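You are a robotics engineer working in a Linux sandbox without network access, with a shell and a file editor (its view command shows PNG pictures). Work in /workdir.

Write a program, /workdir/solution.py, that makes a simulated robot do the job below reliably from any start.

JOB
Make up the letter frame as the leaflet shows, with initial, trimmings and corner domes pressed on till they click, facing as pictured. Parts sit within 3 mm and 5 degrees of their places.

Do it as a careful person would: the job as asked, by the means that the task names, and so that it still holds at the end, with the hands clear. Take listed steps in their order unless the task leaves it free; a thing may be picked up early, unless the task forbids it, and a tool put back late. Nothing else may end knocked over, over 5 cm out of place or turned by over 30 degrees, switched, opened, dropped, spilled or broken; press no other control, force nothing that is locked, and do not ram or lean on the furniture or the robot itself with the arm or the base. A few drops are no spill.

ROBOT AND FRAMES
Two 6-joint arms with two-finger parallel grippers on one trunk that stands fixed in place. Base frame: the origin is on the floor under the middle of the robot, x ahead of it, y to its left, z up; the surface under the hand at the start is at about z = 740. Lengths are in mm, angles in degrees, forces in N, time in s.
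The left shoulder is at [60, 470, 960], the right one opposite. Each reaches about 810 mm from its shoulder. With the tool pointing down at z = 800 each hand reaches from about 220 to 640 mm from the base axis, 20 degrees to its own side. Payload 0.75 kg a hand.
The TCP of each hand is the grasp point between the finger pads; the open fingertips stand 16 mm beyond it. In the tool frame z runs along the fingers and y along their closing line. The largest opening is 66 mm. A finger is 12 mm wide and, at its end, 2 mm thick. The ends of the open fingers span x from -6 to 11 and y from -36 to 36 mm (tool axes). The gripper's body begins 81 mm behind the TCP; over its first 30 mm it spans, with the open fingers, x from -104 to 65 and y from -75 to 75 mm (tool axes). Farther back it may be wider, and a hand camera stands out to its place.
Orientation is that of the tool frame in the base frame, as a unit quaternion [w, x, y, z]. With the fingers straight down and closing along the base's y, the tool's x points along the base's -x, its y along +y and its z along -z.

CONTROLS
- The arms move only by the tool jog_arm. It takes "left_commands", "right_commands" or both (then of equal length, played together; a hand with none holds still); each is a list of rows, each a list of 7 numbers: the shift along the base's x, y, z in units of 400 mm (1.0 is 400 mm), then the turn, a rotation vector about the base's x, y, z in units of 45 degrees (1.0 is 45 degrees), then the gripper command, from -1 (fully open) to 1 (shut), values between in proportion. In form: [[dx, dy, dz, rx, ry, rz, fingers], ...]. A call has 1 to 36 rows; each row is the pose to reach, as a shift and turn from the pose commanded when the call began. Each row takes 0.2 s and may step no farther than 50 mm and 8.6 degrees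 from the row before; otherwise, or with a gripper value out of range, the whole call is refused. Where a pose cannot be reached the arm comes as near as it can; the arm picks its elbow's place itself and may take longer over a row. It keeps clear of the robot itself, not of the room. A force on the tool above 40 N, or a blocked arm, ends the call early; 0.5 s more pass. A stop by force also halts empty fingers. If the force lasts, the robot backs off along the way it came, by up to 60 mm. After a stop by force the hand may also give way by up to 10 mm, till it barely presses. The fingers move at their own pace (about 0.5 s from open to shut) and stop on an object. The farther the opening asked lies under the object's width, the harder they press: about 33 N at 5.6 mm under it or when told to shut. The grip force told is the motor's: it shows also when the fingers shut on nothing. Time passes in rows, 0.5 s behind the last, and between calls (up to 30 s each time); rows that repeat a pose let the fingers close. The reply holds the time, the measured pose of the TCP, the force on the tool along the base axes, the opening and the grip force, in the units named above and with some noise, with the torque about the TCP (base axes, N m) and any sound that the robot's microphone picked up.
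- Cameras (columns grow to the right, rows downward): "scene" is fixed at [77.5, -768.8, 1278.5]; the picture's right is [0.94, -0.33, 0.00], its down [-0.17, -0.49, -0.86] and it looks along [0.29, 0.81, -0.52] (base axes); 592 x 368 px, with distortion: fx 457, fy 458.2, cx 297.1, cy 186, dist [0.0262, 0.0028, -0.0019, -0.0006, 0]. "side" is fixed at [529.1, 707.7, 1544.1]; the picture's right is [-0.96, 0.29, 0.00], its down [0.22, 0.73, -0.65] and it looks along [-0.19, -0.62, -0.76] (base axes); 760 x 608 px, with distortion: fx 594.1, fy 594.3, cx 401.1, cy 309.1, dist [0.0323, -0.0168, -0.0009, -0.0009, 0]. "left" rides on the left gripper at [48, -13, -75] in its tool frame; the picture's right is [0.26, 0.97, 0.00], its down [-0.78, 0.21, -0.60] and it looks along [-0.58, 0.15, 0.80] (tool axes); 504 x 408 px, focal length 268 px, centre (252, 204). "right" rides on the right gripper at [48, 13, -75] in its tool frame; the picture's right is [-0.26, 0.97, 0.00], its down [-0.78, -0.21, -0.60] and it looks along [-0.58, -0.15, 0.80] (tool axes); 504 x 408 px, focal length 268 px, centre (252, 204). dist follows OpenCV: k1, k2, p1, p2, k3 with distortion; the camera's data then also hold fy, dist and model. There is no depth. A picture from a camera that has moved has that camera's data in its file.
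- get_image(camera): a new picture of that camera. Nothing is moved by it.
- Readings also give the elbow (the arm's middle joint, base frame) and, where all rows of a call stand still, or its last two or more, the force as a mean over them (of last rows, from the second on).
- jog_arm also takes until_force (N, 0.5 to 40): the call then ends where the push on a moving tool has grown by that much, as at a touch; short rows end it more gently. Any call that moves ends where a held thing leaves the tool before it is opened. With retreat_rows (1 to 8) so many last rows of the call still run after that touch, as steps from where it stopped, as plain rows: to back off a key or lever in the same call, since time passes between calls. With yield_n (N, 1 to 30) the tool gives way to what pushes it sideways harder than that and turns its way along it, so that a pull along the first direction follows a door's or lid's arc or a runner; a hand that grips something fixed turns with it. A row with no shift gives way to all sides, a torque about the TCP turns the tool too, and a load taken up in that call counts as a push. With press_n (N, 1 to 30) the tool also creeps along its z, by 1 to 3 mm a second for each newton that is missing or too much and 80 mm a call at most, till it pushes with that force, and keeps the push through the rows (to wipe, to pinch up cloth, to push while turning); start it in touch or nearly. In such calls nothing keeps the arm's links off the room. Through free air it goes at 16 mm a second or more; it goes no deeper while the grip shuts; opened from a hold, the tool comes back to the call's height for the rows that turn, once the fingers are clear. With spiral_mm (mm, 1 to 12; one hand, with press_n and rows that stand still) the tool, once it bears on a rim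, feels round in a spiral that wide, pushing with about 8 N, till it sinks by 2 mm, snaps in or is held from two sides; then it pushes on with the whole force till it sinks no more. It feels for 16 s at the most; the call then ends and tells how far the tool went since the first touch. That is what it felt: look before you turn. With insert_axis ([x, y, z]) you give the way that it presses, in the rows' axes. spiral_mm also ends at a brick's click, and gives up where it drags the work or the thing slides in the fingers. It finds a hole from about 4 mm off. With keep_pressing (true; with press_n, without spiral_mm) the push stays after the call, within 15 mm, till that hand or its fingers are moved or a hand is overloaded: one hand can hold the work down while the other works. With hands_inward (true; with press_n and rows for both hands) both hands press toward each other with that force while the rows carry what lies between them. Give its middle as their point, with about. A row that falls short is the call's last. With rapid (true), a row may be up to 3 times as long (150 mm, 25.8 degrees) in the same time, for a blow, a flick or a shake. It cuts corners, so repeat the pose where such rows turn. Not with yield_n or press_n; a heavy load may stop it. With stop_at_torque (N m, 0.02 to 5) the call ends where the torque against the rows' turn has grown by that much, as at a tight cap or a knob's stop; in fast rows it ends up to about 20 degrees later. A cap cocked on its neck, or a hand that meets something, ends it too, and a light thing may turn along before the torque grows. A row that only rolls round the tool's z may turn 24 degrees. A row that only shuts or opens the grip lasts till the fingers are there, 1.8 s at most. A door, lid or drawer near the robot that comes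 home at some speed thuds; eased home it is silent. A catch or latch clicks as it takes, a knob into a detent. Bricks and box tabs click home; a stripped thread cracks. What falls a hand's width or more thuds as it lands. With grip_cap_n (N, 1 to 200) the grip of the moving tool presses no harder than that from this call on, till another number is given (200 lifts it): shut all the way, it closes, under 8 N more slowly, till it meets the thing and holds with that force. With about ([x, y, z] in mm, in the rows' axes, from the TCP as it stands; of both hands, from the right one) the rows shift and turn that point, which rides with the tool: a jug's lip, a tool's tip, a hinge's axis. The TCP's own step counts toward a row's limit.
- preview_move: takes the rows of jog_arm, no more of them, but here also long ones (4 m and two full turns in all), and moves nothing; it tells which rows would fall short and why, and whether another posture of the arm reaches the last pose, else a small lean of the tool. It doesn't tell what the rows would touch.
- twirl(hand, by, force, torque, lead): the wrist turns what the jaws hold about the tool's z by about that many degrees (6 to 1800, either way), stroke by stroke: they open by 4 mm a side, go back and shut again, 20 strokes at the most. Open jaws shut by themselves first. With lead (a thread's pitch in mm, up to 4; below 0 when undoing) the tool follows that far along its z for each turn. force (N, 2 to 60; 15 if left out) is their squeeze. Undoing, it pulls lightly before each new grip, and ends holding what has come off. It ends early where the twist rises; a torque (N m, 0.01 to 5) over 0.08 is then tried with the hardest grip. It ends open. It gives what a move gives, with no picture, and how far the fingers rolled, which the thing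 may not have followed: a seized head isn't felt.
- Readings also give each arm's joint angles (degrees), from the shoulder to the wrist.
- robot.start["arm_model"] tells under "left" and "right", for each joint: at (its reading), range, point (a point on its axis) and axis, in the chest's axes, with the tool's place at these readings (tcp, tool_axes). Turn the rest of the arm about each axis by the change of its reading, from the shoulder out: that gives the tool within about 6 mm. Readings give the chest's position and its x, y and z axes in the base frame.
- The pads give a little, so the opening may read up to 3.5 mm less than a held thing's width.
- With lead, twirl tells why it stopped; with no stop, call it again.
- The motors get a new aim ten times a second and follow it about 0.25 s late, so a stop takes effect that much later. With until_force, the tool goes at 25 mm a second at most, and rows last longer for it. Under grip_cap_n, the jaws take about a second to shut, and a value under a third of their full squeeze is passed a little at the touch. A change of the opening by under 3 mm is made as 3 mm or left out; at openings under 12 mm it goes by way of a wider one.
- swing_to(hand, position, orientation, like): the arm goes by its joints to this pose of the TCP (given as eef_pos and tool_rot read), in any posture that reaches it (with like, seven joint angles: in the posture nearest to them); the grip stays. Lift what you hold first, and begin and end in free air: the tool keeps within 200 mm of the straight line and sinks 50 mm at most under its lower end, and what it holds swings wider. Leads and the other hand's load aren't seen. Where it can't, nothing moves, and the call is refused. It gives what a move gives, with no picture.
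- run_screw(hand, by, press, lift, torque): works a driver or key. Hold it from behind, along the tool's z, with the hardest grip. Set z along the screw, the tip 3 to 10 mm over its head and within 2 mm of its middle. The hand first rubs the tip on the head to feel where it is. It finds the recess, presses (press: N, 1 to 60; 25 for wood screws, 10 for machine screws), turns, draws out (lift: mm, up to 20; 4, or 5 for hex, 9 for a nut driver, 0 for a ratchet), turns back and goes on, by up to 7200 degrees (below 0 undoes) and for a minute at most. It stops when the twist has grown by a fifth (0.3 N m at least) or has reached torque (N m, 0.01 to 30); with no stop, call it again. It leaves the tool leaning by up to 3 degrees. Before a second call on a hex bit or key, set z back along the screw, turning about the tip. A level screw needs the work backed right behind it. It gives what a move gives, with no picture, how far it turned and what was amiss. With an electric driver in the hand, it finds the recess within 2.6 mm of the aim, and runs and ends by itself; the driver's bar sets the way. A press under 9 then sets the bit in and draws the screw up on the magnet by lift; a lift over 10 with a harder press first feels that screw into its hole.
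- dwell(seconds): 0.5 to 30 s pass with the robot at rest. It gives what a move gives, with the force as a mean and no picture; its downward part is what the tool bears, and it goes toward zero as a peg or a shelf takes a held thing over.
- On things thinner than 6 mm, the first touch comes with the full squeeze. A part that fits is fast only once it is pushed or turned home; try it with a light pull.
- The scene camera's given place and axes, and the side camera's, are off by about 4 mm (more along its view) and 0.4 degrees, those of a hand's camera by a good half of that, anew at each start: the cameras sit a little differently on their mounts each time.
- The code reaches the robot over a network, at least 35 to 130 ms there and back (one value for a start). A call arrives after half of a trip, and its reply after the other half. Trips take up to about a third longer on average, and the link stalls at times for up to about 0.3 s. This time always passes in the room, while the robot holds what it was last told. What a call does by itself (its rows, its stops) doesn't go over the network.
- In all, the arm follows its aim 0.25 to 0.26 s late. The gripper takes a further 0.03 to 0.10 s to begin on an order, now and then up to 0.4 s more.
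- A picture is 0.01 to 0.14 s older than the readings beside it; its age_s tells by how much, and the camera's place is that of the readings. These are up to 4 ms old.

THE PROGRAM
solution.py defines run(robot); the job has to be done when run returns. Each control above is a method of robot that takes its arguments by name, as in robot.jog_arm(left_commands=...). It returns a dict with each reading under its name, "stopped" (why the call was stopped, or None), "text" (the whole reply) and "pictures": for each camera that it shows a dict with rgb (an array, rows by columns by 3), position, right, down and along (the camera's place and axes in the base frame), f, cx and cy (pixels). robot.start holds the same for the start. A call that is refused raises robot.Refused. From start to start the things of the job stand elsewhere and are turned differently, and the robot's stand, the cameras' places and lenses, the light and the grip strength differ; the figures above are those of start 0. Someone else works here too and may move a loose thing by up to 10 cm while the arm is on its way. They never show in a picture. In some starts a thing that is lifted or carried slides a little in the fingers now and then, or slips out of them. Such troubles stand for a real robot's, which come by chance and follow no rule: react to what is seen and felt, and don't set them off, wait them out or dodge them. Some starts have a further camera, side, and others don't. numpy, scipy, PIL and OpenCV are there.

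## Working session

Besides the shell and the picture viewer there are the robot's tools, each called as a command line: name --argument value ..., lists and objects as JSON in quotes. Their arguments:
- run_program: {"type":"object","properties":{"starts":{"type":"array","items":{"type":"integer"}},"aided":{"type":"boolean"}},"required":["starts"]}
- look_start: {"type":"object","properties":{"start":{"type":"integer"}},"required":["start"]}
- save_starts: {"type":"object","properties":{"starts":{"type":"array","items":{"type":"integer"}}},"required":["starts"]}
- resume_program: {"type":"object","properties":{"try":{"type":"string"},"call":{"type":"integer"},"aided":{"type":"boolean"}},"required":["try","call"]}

Start 0 reads:
time_s: 0.0
left_eef_pos: [269.2, 107.7, 1068.3]
left_tool_rot: [-0.004, 0.001, 1.0, 0.006]
left_ft_force: [-0.1, 0.8, -0.6]
left_moment: [-0.02, 0.0, 0.02]
left_gripper_width: 66.0
left_gripper_force: 0.0
left_joint angles: [60.0, 12.4, 0.0, 72.3, 0.0, 96.1, 59.9]
left_elbow: [121.0, 364.2, 1240.1]
right_eef_pos: [322.0, -148.5, 1032.2]
right_tool_rot: [-0.003, -0.001, 1.0, -0.004]
right_ft_force: [1.1, 0.0, 0.4]
right_moment: [0.01, 0.01, -0.01]
right_gripper_width: 66.0
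right_gripper_force: 0.0
right_joint angles: [50.8, 11.2, 0.0, 80.8, 0.0, 88.6, 50.7]
right_elbow: [133.9, -379.2, 1243.0]
chest position: [-0.1, -0.1, 959.9]
chest axes: [[1.0, 0.0, 0.0], [0.0, 1.0, 0.0], [0.0, 0.0, 1.0]]
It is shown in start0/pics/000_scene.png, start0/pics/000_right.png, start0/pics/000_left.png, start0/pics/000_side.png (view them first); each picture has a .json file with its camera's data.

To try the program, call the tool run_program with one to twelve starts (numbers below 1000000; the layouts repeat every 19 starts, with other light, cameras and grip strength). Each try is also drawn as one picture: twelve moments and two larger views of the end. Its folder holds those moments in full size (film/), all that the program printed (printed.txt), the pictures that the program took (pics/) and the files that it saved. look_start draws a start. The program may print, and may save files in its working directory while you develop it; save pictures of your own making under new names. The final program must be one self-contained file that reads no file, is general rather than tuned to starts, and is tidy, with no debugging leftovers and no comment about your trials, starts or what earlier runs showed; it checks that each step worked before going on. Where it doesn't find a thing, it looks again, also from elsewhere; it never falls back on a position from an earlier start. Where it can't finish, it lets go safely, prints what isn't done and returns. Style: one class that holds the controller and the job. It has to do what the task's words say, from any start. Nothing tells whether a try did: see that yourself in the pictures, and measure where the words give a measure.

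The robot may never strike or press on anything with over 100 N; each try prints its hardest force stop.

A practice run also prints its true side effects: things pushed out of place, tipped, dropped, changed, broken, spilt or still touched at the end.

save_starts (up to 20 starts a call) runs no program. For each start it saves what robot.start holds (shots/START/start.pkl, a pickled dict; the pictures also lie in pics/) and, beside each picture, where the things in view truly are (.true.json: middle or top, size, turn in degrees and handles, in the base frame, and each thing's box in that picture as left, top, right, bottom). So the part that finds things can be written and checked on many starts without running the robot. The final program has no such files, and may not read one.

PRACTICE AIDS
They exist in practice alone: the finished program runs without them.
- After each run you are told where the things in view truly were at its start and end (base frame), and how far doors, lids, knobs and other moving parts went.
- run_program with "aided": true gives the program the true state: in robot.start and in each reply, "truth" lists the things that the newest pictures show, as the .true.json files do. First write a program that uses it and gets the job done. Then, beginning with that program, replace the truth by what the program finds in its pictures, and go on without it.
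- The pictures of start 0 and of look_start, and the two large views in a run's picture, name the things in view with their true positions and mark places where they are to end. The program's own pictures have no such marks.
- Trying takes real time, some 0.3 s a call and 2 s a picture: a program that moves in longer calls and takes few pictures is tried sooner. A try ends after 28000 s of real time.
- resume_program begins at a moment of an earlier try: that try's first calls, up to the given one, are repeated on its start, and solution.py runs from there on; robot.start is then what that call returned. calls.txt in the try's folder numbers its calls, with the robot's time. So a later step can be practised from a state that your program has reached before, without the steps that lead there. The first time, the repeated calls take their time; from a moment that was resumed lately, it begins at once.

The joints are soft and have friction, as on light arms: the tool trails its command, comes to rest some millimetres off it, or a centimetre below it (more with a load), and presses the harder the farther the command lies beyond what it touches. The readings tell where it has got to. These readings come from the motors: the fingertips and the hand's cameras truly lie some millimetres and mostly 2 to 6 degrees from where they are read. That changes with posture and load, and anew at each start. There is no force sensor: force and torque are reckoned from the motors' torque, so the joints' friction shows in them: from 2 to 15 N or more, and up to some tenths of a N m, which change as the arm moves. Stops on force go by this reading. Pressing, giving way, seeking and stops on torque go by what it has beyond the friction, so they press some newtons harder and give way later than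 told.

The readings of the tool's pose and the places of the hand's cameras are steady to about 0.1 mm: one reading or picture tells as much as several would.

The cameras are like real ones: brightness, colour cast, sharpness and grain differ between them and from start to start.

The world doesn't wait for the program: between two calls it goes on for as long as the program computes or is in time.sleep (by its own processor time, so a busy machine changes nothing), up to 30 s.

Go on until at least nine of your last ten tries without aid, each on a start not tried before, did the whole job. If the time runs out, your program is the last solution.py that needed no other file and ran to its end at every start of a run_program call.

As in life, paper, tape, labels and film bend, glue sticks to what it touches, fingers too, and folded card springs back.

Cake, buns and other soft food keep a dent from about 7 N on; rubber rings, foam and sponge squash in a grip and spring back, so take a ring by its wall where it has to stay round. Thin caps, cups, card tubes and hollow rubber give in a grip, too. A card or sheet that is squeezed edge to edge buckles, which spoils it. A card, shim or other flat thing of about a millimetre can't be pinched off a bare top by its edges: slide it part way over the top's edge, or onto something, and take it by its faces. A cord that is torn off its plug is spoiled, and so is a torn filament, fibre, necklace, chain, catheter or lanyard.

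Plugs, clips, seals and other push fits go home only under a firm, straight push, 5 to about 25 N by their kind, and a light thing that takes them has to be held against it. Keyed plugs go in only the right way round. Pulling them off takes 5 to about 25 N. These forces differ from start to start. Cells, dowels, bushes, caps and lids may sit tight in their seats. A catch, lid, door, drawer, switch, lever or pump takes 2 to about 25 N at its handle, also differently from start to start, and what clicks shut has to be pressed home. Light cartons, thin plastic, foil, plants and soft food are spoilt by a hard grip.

```bash
cd /workdir; ls -laR . | head -50; cat start0/pics/*.json; nproc; python3 -V; pip list 2>/dev/null
```

```text
.:
total 16
drwxr-xr-x  4 agent agent 4096 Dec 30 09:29 .
drwxr-xr-x 22 root  root  4096 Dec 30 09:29 ..
drwxr-xr-x  2 agent agent 4096 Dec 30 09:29 pics
drwxr-xr-x  3 agent agent 4096 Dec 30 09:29 start0

./pics:
total 8
drwxr-xr-x 2 agent agent 4096 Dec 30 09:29 .
drwxr-xr-x 4 agent agent 4096 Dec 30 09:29 ..

./start0:
total 12
drwxr-xr-x 3 agent agent 4096 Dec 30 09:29 .
drwxr-xr-x 4 agent agent 4096 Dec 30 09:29 ..
drwxr-xr-x 2 agent agent 4096 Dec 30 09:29 pics

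./start0/pics:
total 1616
drwxr-xr-x 2 agent agent   4096 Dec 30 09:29 .
drwxr-xr-x 3 agent agent   4096 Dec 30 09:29 ..
-rw-r--r-- 1 agent agent    194 Jan  1  1970 000_left.json
-rw-r--r-- 1 agent agent 290717 Jan  1  1970 000_left.png
-rw-r--r-- 1 agent agent    197 Jan  1  1970 000_right.json
-rw-r--r-- 1 agent agent 336478 Jan  1  1970 000_right.png
-rw-r--r-- 1 agent agent    274 Jan  1  1970 000_scene.json
-rw-r--r-- 1 agent agent 364732 Jan  1  1970 000_scene.png
-rw-r--r-- 1 agent agent    274 Jan  1  1970 000_side.json
-rw-r--r-- 1 agent agent 629380 Jan  1  1970 000_side.png
{"position": [221.6, 93.8, 1143.9], "right": [-0.2553, 0.9668, 0.0133], "down": [0.7804, 0.1979, 0.593], "along": [0.5707, 0.1618, -0.8051], "f": 267.5, "cx": 252.0, "cy": 204.0, "age_s": 0.137}{"position": [274.4, -136.5, 1107.1], "right": [0.254, 0.9672, -0.0096], "down": [0.7806, -0.1991, 0.5925], "along": [0.571, -0.1581, -0.8055], "f": 267.5, "cx": 252.0, "cy": 204.0, "age_s": 0.123}{"position": [77.5, -768.8, 1278.5], "right": [0.9422, -0.3349, 0.0], "down": [-0.173, -0.4867, -0.8563], "along": [0.2868, 0.8068, -0.5166], "f": 457.0, "cx": 297.1, "cy": 186.0, "fy": 458.2, "dist": [0.0262, 0.0028, -0.0019, -0.0006, 0], "model": "radial", "age_s": 0.116}{"position": [529.1, 707.7, 1544.1], "right": [-0.9561, 0.2931, 0.0], "down": [0.2238, 0.73, -0.6458], "along": [-0.1893, -0.6174, -0.7635], "f": 594.1, "cx": 401.1, "cy": 309.1, "fy": 594.3, "dist": [0.0323, -0.0168, -0.0009, -0.0009, 0], "model": "radial", "age_s": 0.124}2
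Python 3.13.15
```

View /workdir/start0/pics/000_scene.png

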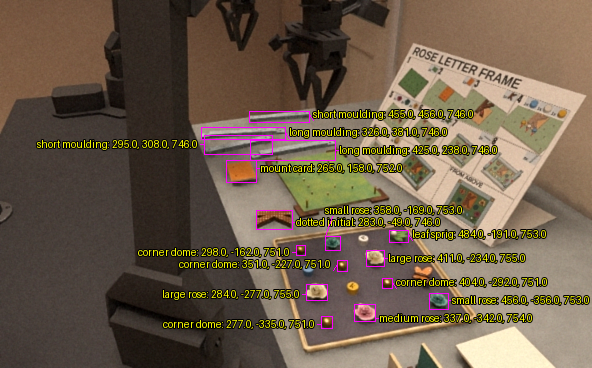

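View /workdir/start0/pics/000_right.png

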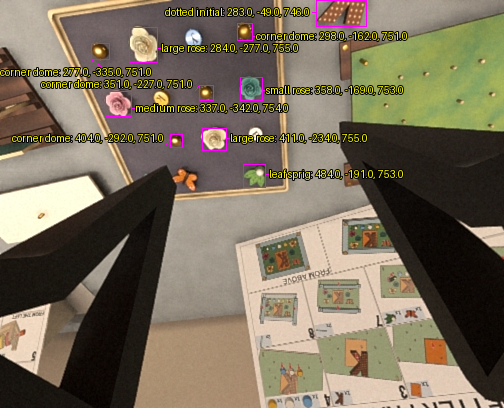

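View /workdir/start0/pics/000_left.png

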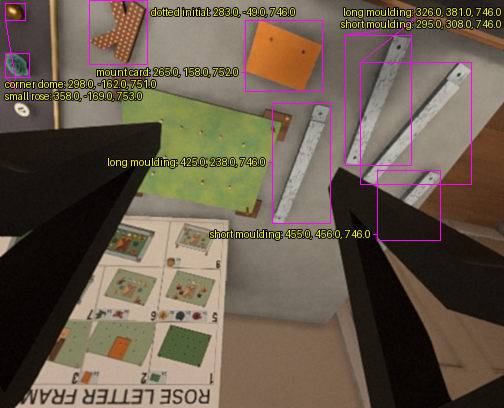

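View /workdir/start0/pics/000_side.png

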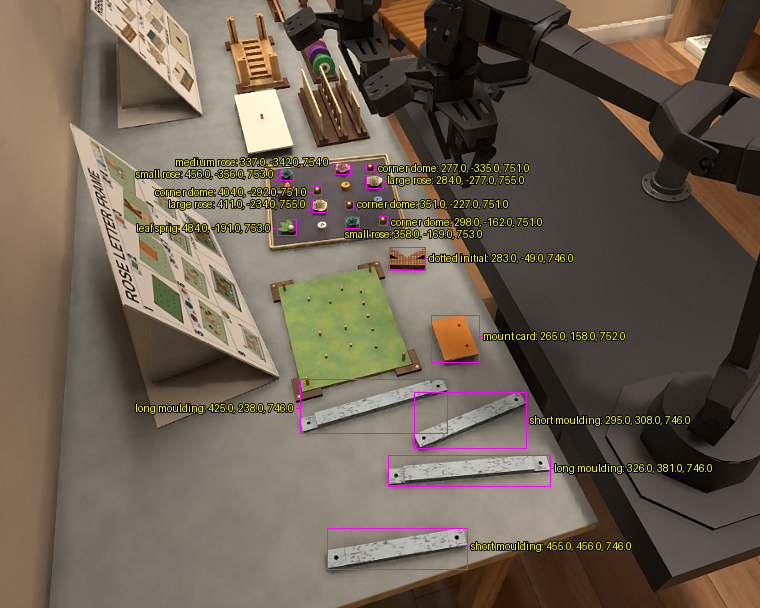

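save_starts --starts '[0,1,2,3,4,5,6,7,8,9,10,11,12,13,14,15,16,17,18]'

```text
shots/0: start.pkl, pics/000_scene.true.json, pics/000_right.true.json, pics/000_left.true.json, pics/000_side.true.json
shots/1: start.pkl, pics/000_scene.true.json, pics/000_right.true.json, pics/000_left.true.json, pics/000_side.true.json
shots/2: start.pkl, pics/000_scene.true.json, pics/000_right.true.json, pics/000_left.true.json, pics/000_side.true.json
shots/3: start.pkl, pics/000_scene.true.json, pics/000_right.true.json, pics/000_left.true.json, pics/000_side.true.json
shots/4: start.pkl, pics/000_scene.true.json, pics/000_right.true.json, pics/000_left.true.json, pics/000_side.true.json
shots/5: start.pkl, pics/000_scene.true.json, pics/000_right.true.json, pics/000_left.true.json, pics/000_side.true.json
shots/6: start.pkl, pics/000_scene.true.json, pics/000_right.true.json, pics/000_left.true.json, pics/000_side.true.json
shots/7: start.pkl, pics/000_scene.true.json, pics/000_right.true.json, pics/000_left.true.json, pics/000_side.true.json
shots/8: start.pkl, pics/000_scene.true.json, pics/000_right.true.json, pics/000_left.true.json, pics/000_side.true.json
shots/9: start.pkl, pics/000_scene.true.json, pics/000_right.true.json, pics/000_left.true.json, pics/000_side.true.json
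shots/10: start.pkl, pics/000_scene.true.json, pics/000_right.true.json, pics/000_left.true.json, pics/000_side.true.json
shots/11: start.pkl, pics/000_scene.true.json, pics/000_right.true.json, pics/000_left.true.json, pics/000_side.true.json
shots/12: start.pkl, pics/000_scene.true.json, pics/000_right.true.json, pics/000_left.true.json, pics/000_side.true.json
shots/13: start.pkl, pics/000_scene.true.json, pics/000_right.true.json, pics/000_left.true.json, pics/000_side.true.json
shots/14: start.pkl, pics/000_scene.true.json, pics/000_right.true.json, pics/000_left.true.json, pics/000_side.true.json
shots/15: start.pkl, pics/000_scene.true.json, pics/000_right.true.json, pics/000_left.true.json, pics/000_side.true.json
shots/16: start.pkl, pics/000_scene.true.json, pics/000_right.true.json, pics/000_left.true.json, pics/000_side.true.json
shots/17: start.pkl, pics/000_scene.true.json, pics/000_right.true.json, pics/000_left.true.json, pics/000_side.true.json
shots/18: start.pkl, pics/000_scene.true.json, pics/000_right.true.json, pics/000_left.true.json, pics/000_side.true.json
```

```bash
cd /workdir; ls shots/0 shots/0/pics; cat shots/0/pics/000_side.true.json; python3 -c "
import pickle
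d=pickle.load(open('shots/0/start.pkl','rb'))
for k,v in d.items():
    if k!='pictures': print(k,':',v)
for k,v in d['pictures'].items(): print(k,{a:(b if a!='rgb' else b.shape) for a,b in v.items()})
import numpy,scipy,cv2,PIL
print(numpy.__version__,scipy.__version__,cv2.__version__,PIL.__version__)
"; python3 -c "import matplotlib"; python3 -c "import torch";python3 -c "import sklearn"; python3 -c "import numba"; which gcc cc g++; free -g
```

```text
shots/0:
pics
start.pkl

shots/0/pics:
000_left.json
000_left.png
000_left.true.json
000_right.json
000_right.png
000_right.true.json
000_scene.json
000_scene.png
000_scene.true.json
000_side.json
000_side.png
000_side.true.json
{"time_s": 0.0, "things": [{"name": "long moulding", "centre": [425.0, 238.0, 746.0], "size": [230.0, 22.0, 12.0], "yaw": 1.0, "tilt": 0, "foot_top_z": [740.0, 752.0], "box": [300, 379, 447, 433]}, {"name": "short moulding", "centre": [295.0, 308.0, 746.0], "size": [180.0, 22.0, 12.0], "yaw": 7.0, "tilt": 0, "foot_top_z": [740.0, 752.0], "box": [414, 392, 526, 448]}, {"name": "long moulding", "centre": [326.0, 381.0, 746.0], "size": [230.0, 22.0, 12.0], "yaw": 168.0, "tilt": 0, "foot_top_z": [740.0, 752.0], "box": [388, 455, 550, 486]}, {"name": "short moulding", "centre": [455.0, 456.0, 746.0], "size": [180.0, 22.0, 12.0], "yaw": -8.0, "tilt": 0, "foot_top_z": [740.0, 752.0], "box": [327, 528, 467, 569]}, {"name": "mount card", "centre": [265.0, 158.0, 752.0], "size": [58.0, 84.0, 4.0], "yaw": -4.0, "tilt": 0, "foot_top_z": [750.0, 754.0], "box": [431, 315, 479, 362]}, {"name": "dotted initial", "centre": [283.0, -49.0, 746.0], "size": [47.0, 68.0, 12.0], "yaw": -108.0, "tilt": 0, "foot_top_z": [740.0, 752.0], "box": [389, 247, 425, 270]}, {"name": "corner dome", "centre": [298.0, -162.0, 751.0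], "size": [16.0, 16.0, 13.0], "yaw": -97.0, "tilt": 0, "foot_top_z": [744.0, 757.0], "box": [379, 216, 387, 225]}, {"name": "corner dome", "centre": [277.0, -335.0, 751.0], "size": [16.0, 16.0, 13.0], "yaw": -97.0, "tilt": 0, "foot_top_z": [744.0, 757.0], "box": [366, 163, 374, 171]}, {"name": "corner dome", "centre": [351.0, -227.0, 751.0], "size": [16.0, 16.0, 13.0], "yaw": -97.0, "tilt": 0, "foot_top_z": [744.0, 757.0], "box": [345, 201, 353, 209]}, {"name": "corner dome", "centre": [404.0, -292.0, 751.0], "size": [16.0, 16.0, 13.0], "yaw": -97.0, "tilt": 0, "foot_top_z": [744.0, 757.0], "box": [313, 186, 321, 195]}, {"name": "large rose", "centre": [411.0, -234.0, 755.0], "size": [29.0, 29.0, 21.0], "yaw": -97.0, "tilt": 0, "foot_top_z": [744.0, 765.0], "box": [312, 199, 327, 212]}, {"name": "large rose", "centre": [284.0, -277.0, 755.0], "size": [29.0, 29.0, 21.0], "yaw": -27.0, "tilt": 0, "foot_top_z": [744.0, 765.0], "box": [366, 175, 383, 188]}, {"name": "small rose", "centre": [358.0, -169.0, 753.0], "size": [23.0, 23.0, 19.0], "yaw": -67.0, "tilt": 0, "foot_top_z": [744.0, 762.0], "box": [345, 217, 359, 228]}, {"name": "small rose", "centre": [456.0, -356.0, 753.0], "size": [23.0, 23.0, 19.0], "yaw": 43.0, "tilt": 0, "foot_top_z": [744.0, 762.0], "box": [280, 169, 293, 180]}, {"name": "medium rose", "centre": [337.0, -342.0, 754.0], "size": [26.0, 26.0, 20.0], "yaw": -87.0, "tilt": 0, "foot_top_z": [744.0, 764.0], "box": [335, 163, 350, 174]}, {"name": "leaf sprig", "centre": [484.0, -191.0, 753.0], "size": [34.0, 34.0, 18.0], "yaw": -47.0, "tilt": 0, "foot_top_z": [744.0, 762.0], "box": [277, 219, 296, 235]}]}stopped : None
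text : time_s: 0.0
left_eef_pos: [269.2, 107.7, 1068.3]
left_tool_rot: [-0.004, 0.001, 1.0, 0.006]
left_ft_force: [-0.1, 0.8, -0.6]
left_moment: [-0.02, 0.0, 0.02]
left_gripper_width: 66.0
left_gripper_force: 0.0
left_joint angles: [60.0, 12.4, 0.0, 72.3, 0.0, 96.1, 59.9]
left_elbow: [121.0, 364.2, 1240.1]
right_eef_pos: [322.0, -148.5, 1032.2]
right_tool_rot: [-0.003, -0.001, 1.0, -0.004]
right_ft_force: [1.1, 0.0, 0.4]
right_moment: [0.01, 0.01, -0.01]
right_gripper_width: 66.0
right_gripper_force: 0.0
right_joint angles: [50.8, 11.2, 0.0, 80.8, 0.0, 88.6, 50.7]
right_elbow: [133.9, -379.2, 1243.0]
chest position: [-0.1, -0.1, 959.9]
chest axes: [[1.0, 0.0, 0.0], [0.0, 1.0, 0.0], [0.0, 0.0, 1.0]]
time_s : 0.0
left_eef_pos : [269.2, 107.7, 1068.3]
left_tool_rot : [-0.004, 0.001, 1.0, 0.006]
left_ft_force : [-0.1, 0.8, -0.6]
left_moment : [-0.02, 0.0, 0.02]
left_gripper_width : 66.0
left_gripper_force : 0.0
left_joint angles : [60.0, 12.4, 0.0, 72.3, 0.0, 96.1, 59.9]
left_elbow : [121.0, 364.2, 1240.1]
right_eef_pos : [322.0, -148.5, 1032.2]
right_tool_rot : [-0.003, -0.001, 1.0, -0.004]
right_ft_force : [1.1, 0.0, 0.4]
right_moment : [0.01, 0.01, -0.01]
right_gripper_width : 66.0
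right_gripper_force : 0.0
right_joint angles : [50.8, 11.2, 0.0, 80.8, 0.0, 88.6, 50.7]
right_elbow : [133.9, -379.2, 1243.0]
chest position : [-0.1, -0.1, 959.9]
chest axes : [[1.0, 0.0, 0.0], [0.0, 1.0, 0.0], [0.0, 0.0, 1.0]]
arm_model : {'left': {'at': [59.99, 12.38, 0.0, 72.31, 0.02, 96.1, 59.86], 'range': [[-175.0, 175.0], [-104.0, 70.0], [0.0, 0.0], [2.0, 178.0], [-175.0, 175.0], [-105.0, 126.0], [-175.0, 175.0]], 'point': [[60.0, 470.0, -48.0], [60.0, 470.0, 0.0], [60.0, 470.0, 0.0], [121.2, 363.9, 280.3], [220.8, 191.5, 298.8], [270.6, 105.3, 308.0], [269.9, 106.5, 203.3]], 'axis': [[0.0, 0.0, -1.0], [0.866, 0.5001, 0.0], [0.0, 0.0, 0.0], [0.866, 0.5001, 0.0], [-0.4979, 0.8623, -0.0926], [0.866, 0.5001, -0.0003], [0.0072, -0.0118, 0.9999]], 'slides': [False, False, False, False, False, False, False], 'tcp': [269.3, 107.6, 108.3], 'tool_axes': [[-1.0, 0.0015, 0.0064], [0.0015, 0.9999, 0.0118], [-0.0064, 0.0118, -0.9999]]}, 'right': {'at': [50.85, 11.25, 0.0, 80.79, 0.01, 88.57, 50.72], 'range': [[-175.0, 175.0], [-104.0, 70.0], [0.0, 0.0], [2.0, 178.0], [-175.0, 175.0], [-105.0, 126.0], [-175.0, 175.0]], 'point': [[60.0, -470.0, -48.1], [60.0, -470.0, 0.0], [60.0, -470.0, 0.0], [133.8, -379.3, 282.6], [260.0, -224.3, 275.5], [323.1, -146.8, 272.0], [322.4, -147.7, 167.2]], 'axis': [[0.0, 0.0, 1.0], [-0.7755, 0.6314, 0.0], [0.0, 0.0, 0.0], [-0.7755, 0.6314, 0.0], [0.631, 0.775, -0.0356], [-0.7754, 0.6314, 0.0001], [-0.0068, -0.0081, -0.9999]], 'slides': [False, False, False, False, False, False, False], 'tcp': [321.9, -148.5, 72.2], 'tool_axes': [[-1.0, -0.0014, 0.006], [-0.0014, 1.0, -0.0081], [-0.006, -0.0081, -1.0]]}}
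scene {'position': array([  77.5, -768.8, 1278.5]), 'right': array([ 0.9422, -0.3349,  0.    ]), 'down': array([-0.173 , -0.4867, -0.8563]), 'along': array([ 0.2868,  0.8068, -0.5166]), 'f': 457.0, 'cx': 297.1, 'cy': 186.0, 'fy': 458.2, 'dist': array([ 0.0262,  0.0028, -0.0019, -0.0006,  0.    ]), 'model': 'radial', 'age_s': 0.116, 'rgb': (368, 592, 3)}
right {'position': array([ 274.4, -136.5, 1107.1]), 'right': array([ 0.254 ,  0.9672, -0.0096]), 'down': array([ 0.7806, -0.1991,  0.5925]), 'along': array([ 0.571 , -0.1581, -0.8055]), 'f': 267.5, 'cx': 252.0, 'cy': 204.0, 'age_s': 0.123, 'rgb': (408, 504, 3)}
left {'position': array([ 221.6,   93.8, 1143.9]), 'right': array([-0.2553,  0.9668,  0.0133]), 'down': array([0.7804, 0.1979, 0.593 ]), 'along': array([ 0.5707,  0.1618, -0.8051]), 'f': 267.5, 'cx': 252.0, 'cy': 204.0, 'age_s': 0.137, 'rgb': (408, 504, 3)}
side {'position': array([ 529.1,  707.7, 1544.1]), 'right': array([-0.9561,  0.2931,  0.    ]), 'down': array([ 0.2238,  0.73  , -0.6458]), 'along': array([-0.1893, -0.6174, -0.7635]), 'f': 594.1, 'cx': 401.1, 'cy': 309.1, 'fy': 594.3, 'dist': array([ 0.0323, -0.0168, -0.0009, -0.0009,  0.    ]), 'model': 'radial', 'age_s': 0.124, 'rgb': (608, 760, 3)}
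2.3.5 1.16.1 4.12.0 12.3.0
               total        used        free      shared  buff/cache   available
Mem:               3           0           3           0           0           3
Swap:              0           0           0Traceback (most recent call last):
  File "<string>", line 1, in <module>
    import matplotlib
ModuleNotFoundError: No module named 'matplotlib'
Traceback (most recent call last):
  File "<string>", line 1, in <module>
    import torch
ModuleNotFoundError: No module named 'torch'
Traceback (most recent call last):
  File "<string>", line 1, in <module>
    import sklearn
ModuleNotFoundError: No module named 'sklearn'
Traceback (most recent call last):
  File "<string>", line 1, in <module>
    import numba
ModuleNotFoundError: No module named 'numba'
which: no gcc in (/usr/local/sbin:/usr/local/bin:/usr/sbin:/usr/bin:/sbin:/bin)
which: no cc in (/usr/local/sbin:/usr/local/bin:/usr/sbin:/usr/bin:/sbin:/bin)
which: no g++ in (/usr/local/sbin:/usr/local/bin:/usr/sbin:/usr/bin:/sbin:/bin)
```

```bash
cd /workdir; mkdir -p v; cat > mont.py <<'E'
import cv2, numpy as np
def mont(ims, cols, labels=None):
    h=max(i.shape[0] for i in ims); w=max(i.shape[1] for i in ims)
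    rows=(len(ims)+cols-1)//cols
    M=np.zeros((rows*h,cols*w,3),np.uint8)
    for k,i in enumerate(ims):
        i=i.copy()
        if i.ndim==2: i=cv2.cvtColor(i,cv2.COLOR_GRAY2BGR)
        if labels: cv2.putText(i,str(labels[k]),(4,16),0,0.55,(0,255,255),2)
        M[k//cols*h:k//cols*h+i.shape[0],k%cols*w:k%cols*w+i.shape[1]]=i
    return M
E
python3 -c "
from mont import *
ims=[cv2.imread(f'shots/{s}/pics/000_scene.png') for s in range(19)]
cv2.imwrite('v/sc_a.png',mont(ims[:9],3,list(range(9))))
cv2.imwrite('v/sc_b.png',mont(ims[9:],3,list(range(9,19))))
"
python3 -c "
import json,glob
for s in range(19):
    T={}
    for f in glob.glob(f'shots/{s}/pics/*.true.json'):
        for t in json.load(open(f))['things']:
            T[(t['name'],tuple(t['centre']))]=t
    print('--',s)
    print('; '.join(f\"{k[0]} {[int(x) for x in k[1]]} {int(t['yaw'])} {[int(x) for x in t['size']]}\" for k,t in sorted(T.items()) if s<4 or ('rose' not in k[0] and 'dome' not in k[0])))
"
```

```text
-- 0
corner dome [277, -335, 751] -97 [16, 16, 13]; corner dome [298, -162, 751] -97 [16, 16, 13]; corner dome [351, -227, 751] -97 [16, 16, 13]; corner dome [404, -292, 751] -97 [16, 16, 13]; dotted initial [283, -49, 746] -108 [47, 68, 12]; large rose [284, -277, 755] -27 [29, 29, 21]; large rose [411, -234, 755] -97 [29, 29, 21]; leaf sprig [484, -191, 753] -47 [34, 34, 18]; long moulding [326, 381, 746] 168 [230, 22, 12]; long moulding [425, 238, 746] 1 [230, 22, 12]; medium rose [337, -342, 754] -87 [26, 26, 20]; mount card [265, 158, 752] -4 [58, 84, 4]; short moulding [295, 308, 746] 7 [180, 22, 12]; short moulding [455, 456, 746] -8 [180, 22, 12]; small rose [358, -169, 753] -67 [23, 23, 19]; small rose [456, -356, 753] 43 [23, 23, 19]
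-- 1
corner dome [382, -154, 751] -79 [16, 16, 13]; corner dome [413, -325, 751] -79 [16, 16, 13]; corner dome [451, -200, 751] -79 [16, 16, 13]; corner dome [521, -247, 751] -79 [16, 16, 13]; dotted initial [284, -64, 746] 5 [47, 68, 12]; large rose [403, -268, 755] -9 [29, 29, 21]; large rose [510, -190, 755] -79 [29, 29, 21]; leaf sprig [567, -126, 753] -29 [34, 34, 18]; long moulding [415, 285, 746] 5 [230, 22, 12]; long moulding [507, 230, 746] -179 [230, 22, 12]; medium rose [472, -315, 754] -69 [26, 26, 20]; mount card [317, 170, 752] -16 [58, 84, 4]; short moulding [419, 453, 746] 2 [180, 22, 12]; short moulding [516, 385, 746] 7 [180, 22, 12]; small rose [441, -143, 753] -49 [23, 23, 19]; small rose [590, -293, 753] 61 [23, 23, 19]
-- 2
corner dome [378, -345, 751] -95 [16, 16, 13]; corner dome [394, -172, 751] -95 [16, 16, 13]; corner dome [449, -235, 751] -95 [16, 16, 13]; corner dome [503, -299, 751] -95 [16, 16, 13]; dotted initial [351, -5, 746] -67 [47, 68, 12]; large rose [383, -287, 755] -25 [29, 29, 21]; large rose [508, -241, 755] -95 [29, 29, 21]; leaf sprig [580, -196, 753] -45 [34, 34, 18]; long moulding [457, 471, 746] 179 [230, 22, 12]; long moulding [492, 406, 746] 8 [230, 22, 12]; medium rose [438, -351, 754] -85 [26, 26, 20]; mount card [377, 102, 752] -8 [58, 84, 4]; short moulding [312, 166, 746] -90 [180, 22, 12]; short moulding [539, 278, 746] 140 [180, 22, 12]; small rose [454, -177, 753] -65 [23, 23, 19]; small rose [557, -362, 753] 45 [23, 23, 19]
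-- 3
corner dome [287, -124, 751] -89 [16, 16, 13]; corner dome [291, -298, 751] -89 [16, 16, 13]; corner dome [348, -181, 751] -89 [16, 16, 13]; corner dome [409, -238, 751] -89 [16, 16, 13]; dotted initial [241, -18, 746] 146 [47, 68, 12]; large rose [289, -240, 755] -19 [29, 29, 21]; large rose [408, -180, 755] -89 [29, 29, 21]; leaf sprig [474, -126, 753] -39 [34, 34, 18]; long moulding [349, 239, 746] 171 [230, 22, 12]; long moulding [376, 361, 746] 1 [230, 22, 12]; medium rose [351, -297, 754] -79 [26, 26, 20]; mount card [253, 106, 752] -28 [58, 84, 4]; short moulding [317, 425, 746] -5 [180, 22, 12]; short moulding [436, 297, 746] 1 [180, 22, 12]; small rose [347, -123, 753] -59 [23, 23, 19]; small rose [470, -294, 753] 51 [23, 23, 19]
-- 4
dotted initial [356, -26, 746] -117 [47, 68, 12]; leaf sprig [541, -143, 753] -26 [34, 34, 18]; long moulding [406, 362, 746] 5 [230, 22, 12]; long moulding [472, 252, 746] 6 [230, 22, 12]; mount card [358, 123, 752] -25 [58, 84, 4]; short moulding [514, 314, 746] -1 [180, 22, 12]; short moulding [660, 416, 746] 163 [180, 22, 12]
-- 5
dotted initial [334, -106, 746] 108 [47, 68, 12]; leaf sprig [577, -300, 753] -21 [34, 34, 18]; long moulding [492, 214, 746] -4 [230, 22, 12]; long moulding [564, 100, 746] 0 [230, 22, 12]; mount card [360, 10, 752] -17 [58, 84, 4]; short moulding [456, 152, 746] -4 [180, 22, 12]; short moulding [670, 285, 746] 165 [180, 22, 12]
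-- 6
dotted initial [247, -26, 746] 167 [47, 68, 12]; leaf sprig [542, -161, 753] -37 [34, 34, 18]; long moulding [370, 368, 746] 0 [230, 22, 12]; long moulding [378, 240, 746] -8 [230, 22, 12]; mount card [240, 144, 752] 9 [58, 84, 4]; short moulding [325, 302, 746] 0 [180, 22, 12]; short moulding [370, 451, 746] -171 [180, 22, 12]
-- 7
dotted initial [320, 4, 746] 151 [47, 68, 12]; leaf sprig [562, -200, 753] -46 [34, 34, 18]; long moulding [427, 371, 746] -12 [230, 22, 12]; long moulding [487, 263, 746] -3 [230, 22, 12]; mount card [312, 135, 752] -20 [58, 84, 4]; short moulding [411, 447, 746] 9 [180, 22, 12]; short moulding [443, 308, 746] 1 [180, 22, 12]
-- 8
dotted initial [305, -103, 746] 19 [47, 68, 12]; leaf sprig [486, -216, 753] -40 [34, 34, 18]; long moulding [412, 212, 746] -3 [230, 22, 12]; long moulding [430, 299, 746] 8 [230, 22, 12]; mount card [335, 121, 752] 7 [58, 84, 4]; short moulding [382, 422, 746] 9 [180, 22, 12]; short moulding [525, 362, 746] -4 [180, 22, 12]
-- 9
dotted initial [291, -14, 746] 11 [47, 68, 12]; leaf sprig [522, -188, 753] -51 [34, 34, 18]; long moulding [411, 249, 746] 1 [230, 22, 12]; long moulding [425, 364, 746] -1 [230, 22, 12]; mount card [320, 88, 752] -6 [58, 84, 4]; short moulding [381, 422, 746] -170 [180, 22, 12]; short moulding [473, 297, 746] -2 [180, 22, 12]
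-- 10
dotted initial [280, -68, 746] 179 [47, 68, 12]; leaf sprig [544, -191, 753] -43 [34, 34, 18]; long moulding [427, 463, 746] -176 [230, 22, 12]; long moulding [449, 374, 746] -1 [230, 22, 12]; mount card [313, 105, 752] -10 [58, 84, 4]; short moulding [443, 414, 746] -1 [180, 22, 12]; short moulding [573, 257, 746] 159 [180, 22, 12]
-- 11
dotted initial [420, -83, 746] -45 [47, 68, 12]; leaf sprig [667, -219, 753] -37 [34, 34, 18]; long moulding [551, 315, 746] -5 [230, 22, 12]; long moulding [591, 177, 746] -6 [230, 22, 12]; mount card [430, 58, 752] 6 [58, 84, 4]; short moulding [477, 236, 746] -1 [180, 22, 12]; short moulding [576, 395, 746] -5 [180, 22, 12]
-- 12
dotted initial [294, -78, 746] 25 [47, 68, 12]; leaf sprig [485, -245, 753] -42 [34, 34, 18]; long moulding [330, 274, 746] -6 [230, 22, 12]; long moulding [450, 324, 746] 180 [230, 22, 12]; mount card [267, 70, 752] 16 [58, 84, 4]; short moulding [356, 367, 746] 176 [180, 22, 12]; short moulding [473, 138, 746] 3 [180, 22, 12]
-- 13
dotted initial [297, -131, 746] 93 [47, 68, 12]; leaf sprig [489, -228, 753] -34 [34, 34, 18]; long moulding [347, 152, 746] -5 [230, 22, 12]; long moulding [398, 261, 746] -1 [230, 22, 12]; mount card [291, -28, 752] -8 [58, 84, 4]; short moulding [333, 323, 746] -173 [180, 22, 12]; short moulding [392, 212, 746] 5 [180, 22, 12]
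-- 14
dotted initial [383, -43, 746] -8 [47, 68, 12]; leaf sprig [600, -195, 753] -40 [34, 34, 18]; long moulding [430, 303, 746] 1 [230, 22, 12]; long moulding [550, 198, 746] -174 [230, 22, 12]; mount card [361, 96, 752] 25 [58, 84, 4]; short moulding [473, 252, 746] 4 [180, 22, 12]; short moulding [510, 343, 746] 0 [180, 22, 12]
-- 15
dotted initial [340, -17, 746] -99 [47, 68, 12]; leaf sprig [606, -199, 753] -37 [34, 34, 18]; long moulding [400, 317, 746] 5 [230, 22, 12]; long moulding [533, 185, 746] 12 [230, 22, 12]; mount card [351, 89, 752] -21 [58, 84, 4]; short moulding [468, 260, 746] -5 [180, 22, 12]; short moulding [630, 382, 746] -173 [180, 22, 12]
-- 16
dotted initial [345, -111, 746] 1 [47, 68, 12]; leaf sprig [588, -268, 753] -30 [34, 34, 18]; long moulding [473, 355, 746] 1 [230, 22, 12]; long moulding [514, 143, 746] 15 [230, 22, 12]; mount card [365, -2, 752] 3 [58, 84, 4]; short moulding [453, 307, 746] -4 [180, 22, 12]; short moulding [462, 237, 746] -180 [180, 22, 12]
-- 17
dotted initial [323, 29, 746] 100 [47, 68, 12]; leaf sprig [488, -93, 753] -37 [34, 34, 18]; long moulding [440, 282, 746] -170 [230, 22, 12]; long moulding [484, 443, 746] -2 [230, 22, 12]; mount card [317, 139, 752] -22 [58, 84, 4]; short moulding [494, 505, 746] -175 [180, 22, 12]; short moulding [523, 357, 746] -2 [180, 22, 12]
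-- 18
dotted initial [431, 5, 746] 153 [47, 68, 12]; leaf sprig [600, -169, 753] -37 [34, 34, 18]; long moulding [471, 489, 746] 179 [230, 22, 12]; long moulding [490, 225, 746] 3 [230, 22, 12]; mount card [428, 123, 752] 6 [58, 84, 4]; short moulding [458, 312, 746] -4 [180, 22, 12]; short moulding [534, 363, 746] 0 [180, 22, 12]
```

View /workdir/v/sc_a.png

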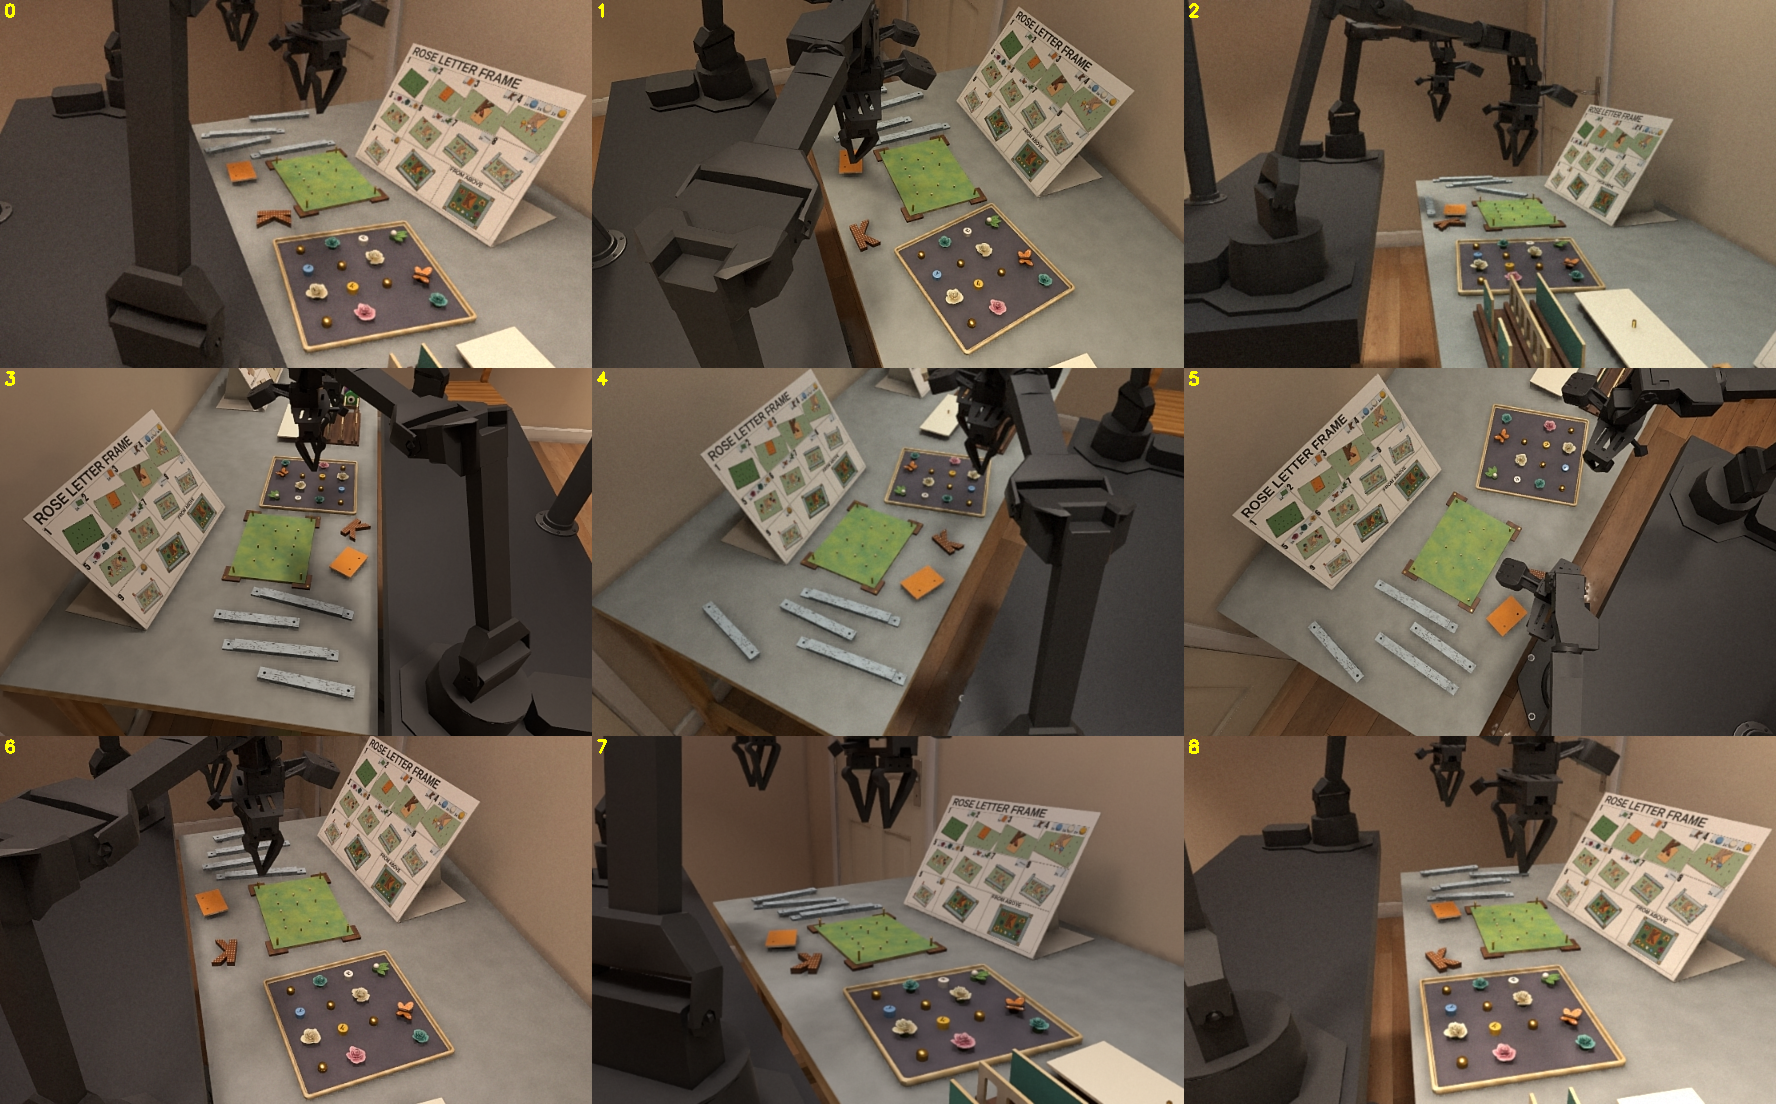

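View /workdir/v/sc_b.png

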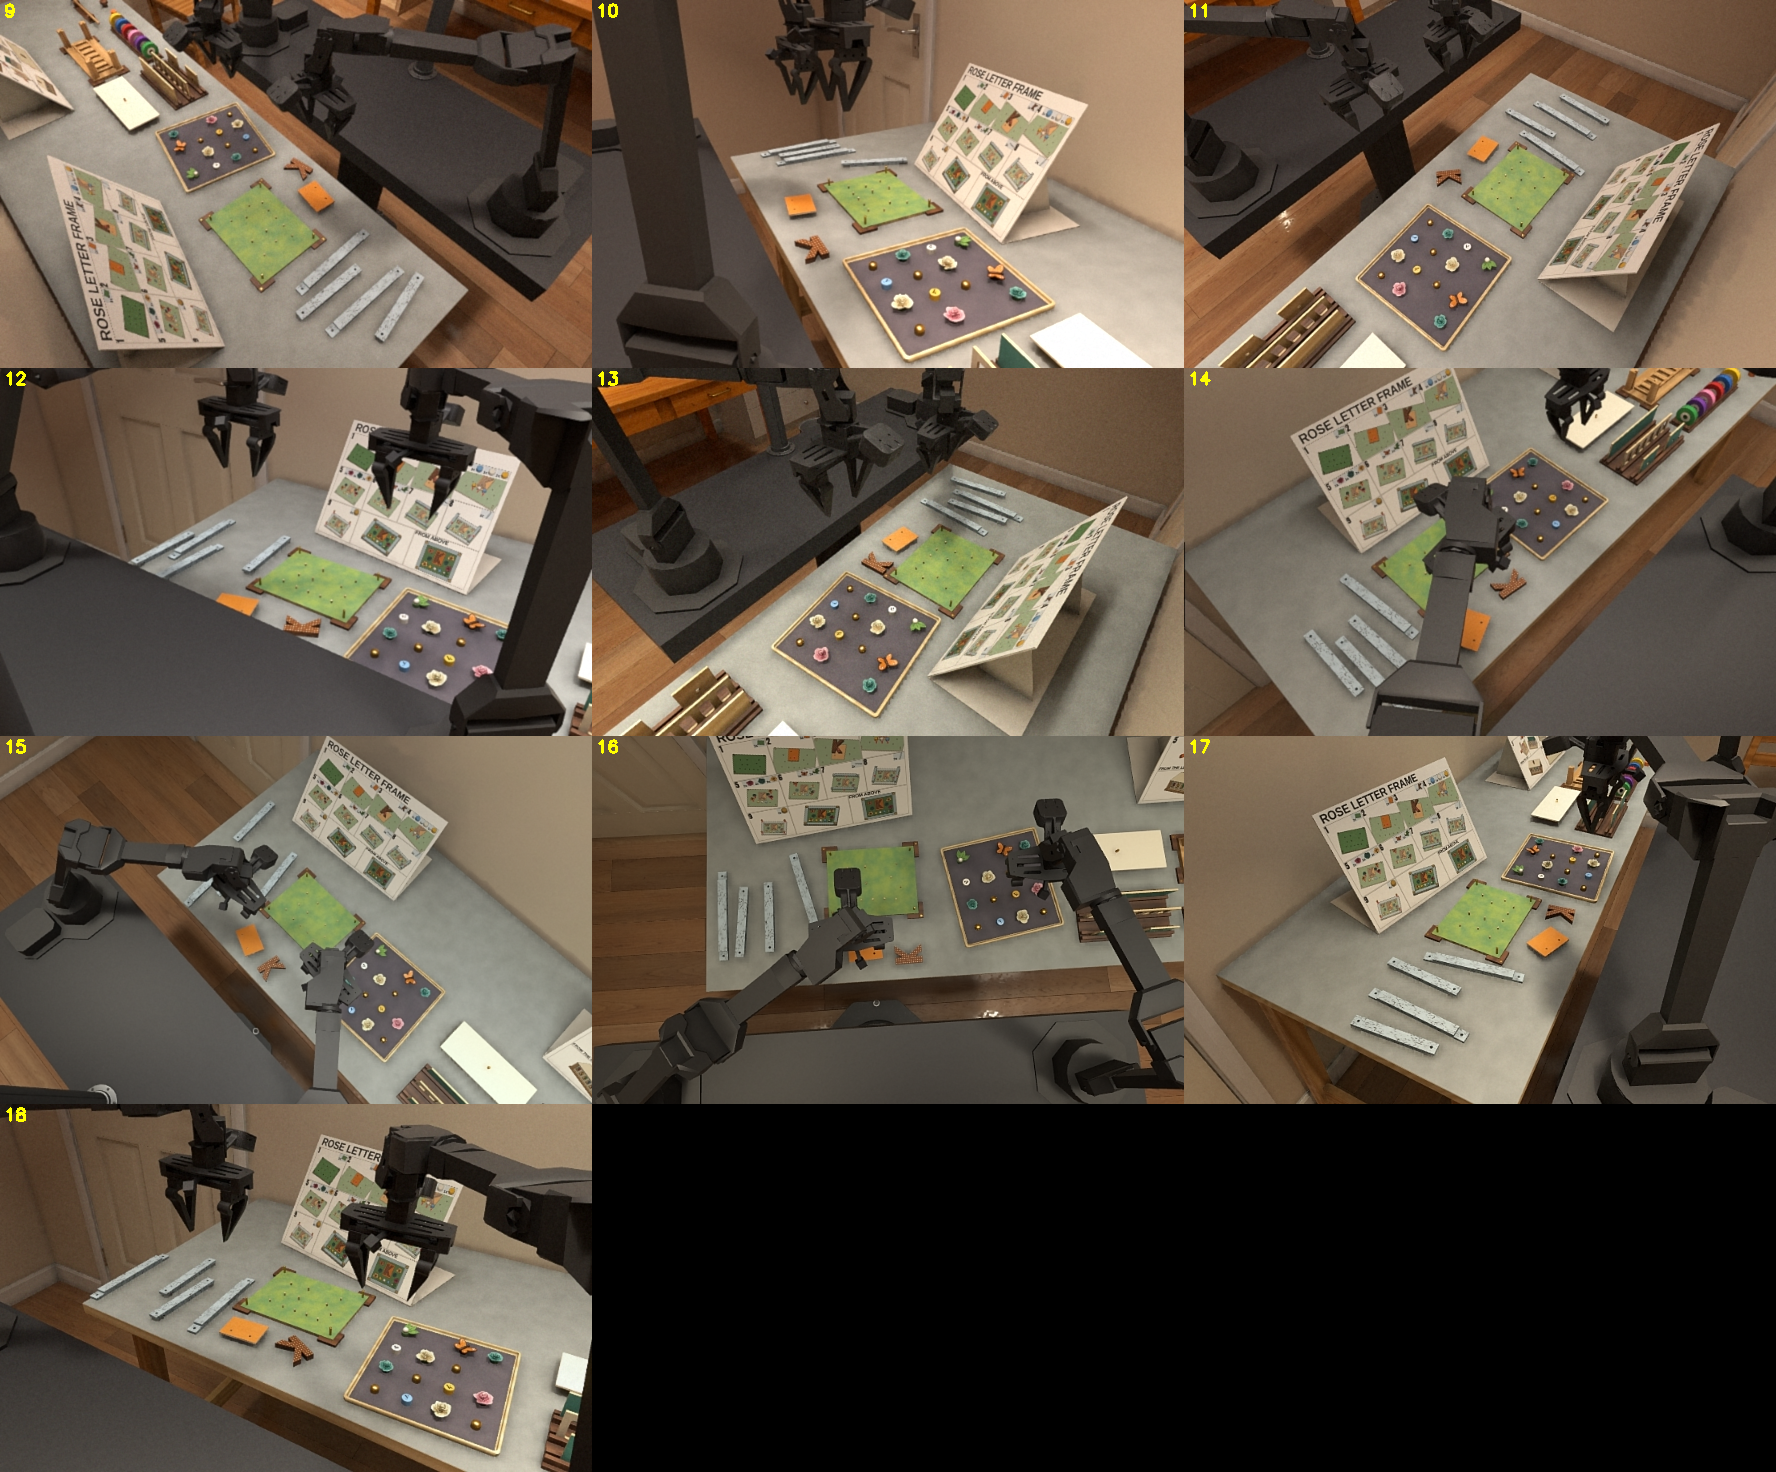

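```bash
cd /workdir; cat > base.py <<'E'
import numpy as np, cv2, pickle, time
from scipy.spatial.transform import Rotation as Rot
DOWN=np.diag([-1.,1.,-1.])
def q2R(q): return Rot.from_quat([q[1],q[2],q[3],q[0]]).as_matrix()
def Rz(d): return Rot.from_euler('z',d,degrees=True).as_matrix()
def Ry(d): return Rot.from_euler('y',d,degrees=True).as_matrix()
def Rx(d): return Rot.from_euler('x',d,degrees=True).as_matrix()
class B:
    def __init__(s,robot):
        s.r=robot; s.last=robot.start; s.cmd={}; s.g={}; s.log=[]
        for h in('left','right'):
            s.cmd[h]=s.pose(h); s.g[h]=-1.
    def pose(s,h): return np.array(s.last[h+'_eef_pos'],float),q2R(s.last[h+'_tool_rot'])
    def go(s,h,p,R=None,g=None,step=30,astep=7,hold=1,**kw):
        p0,R0=s.cmd[h]; p=np.array(p,float); R=R0 if R is None else R
        if g is not None: s.g[h]=g
        rv=Rot.from_matrix(R@R0.T).as_rotvec(degrees=True)
        n=int(max(1,np.ceil(np.linalg.norm(p-p0)/step),np.ceil(np.linalg.norm(rv)/astep)))
        rows=[list((p-p0)*min(1,(k+1)/n)/400)+list(rv*min(1,(k+1)/n)/45)+[s.g[h]] for k in range(n+hold)]
        s.last=s.r.jog_arm(**{h+'_commands':[[float(x) for x in r] for r in rows]},**kw)
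        s.cmd[h]=(p,R)
        if s.last['stopped']: print('STOP',s.last['stopped'])
        return s.last
    def pic(s,h,name):
        r=s.r.get_image(camera=h)
        s.log.append(dict(name=name,h=h,pic=r['pictures'][h],last={k:v for k,v in s.last.items() if k not in('pictures',)},cmd=s.cmd.get(h),reply={k:v for k,v in r.items() if k!='pictures'}))
        return r['pictures'][h]
    def save(s): pickle.dump(s.log,open('log.pkl','wb'))
E
cat > e1.py <<'E'
def run(robot):
    b=B(robot)
    print(robot.start.keys()); print(robot.start.get('truth'))
    r=b.go('right',[380,-120,950],Ry(-15)@DOWN)
    print(r.keys()); print(r['text']); print(r['pictures'].keys())
    b.pic('right','a')
    print(b.log[-1]['reply'].keys(), b.log[-1]['reply']['text'])
    b.go('left',[300,300,1000])
    for z,x in((930,480),(860,450),(800,420)):
        for y in (-70,10,90):
            b.go('right',[x,y,z+30],Ry(-20)@DOWN)
            print(b.pose('right')[0]-b.cmd['right'][0],b.last['right_ft_force'])
            b.pic('right',f'l{z}_{y}')
    b.save()
E
cat base.py e1.py > solution.py
```

```text
(no output)
```

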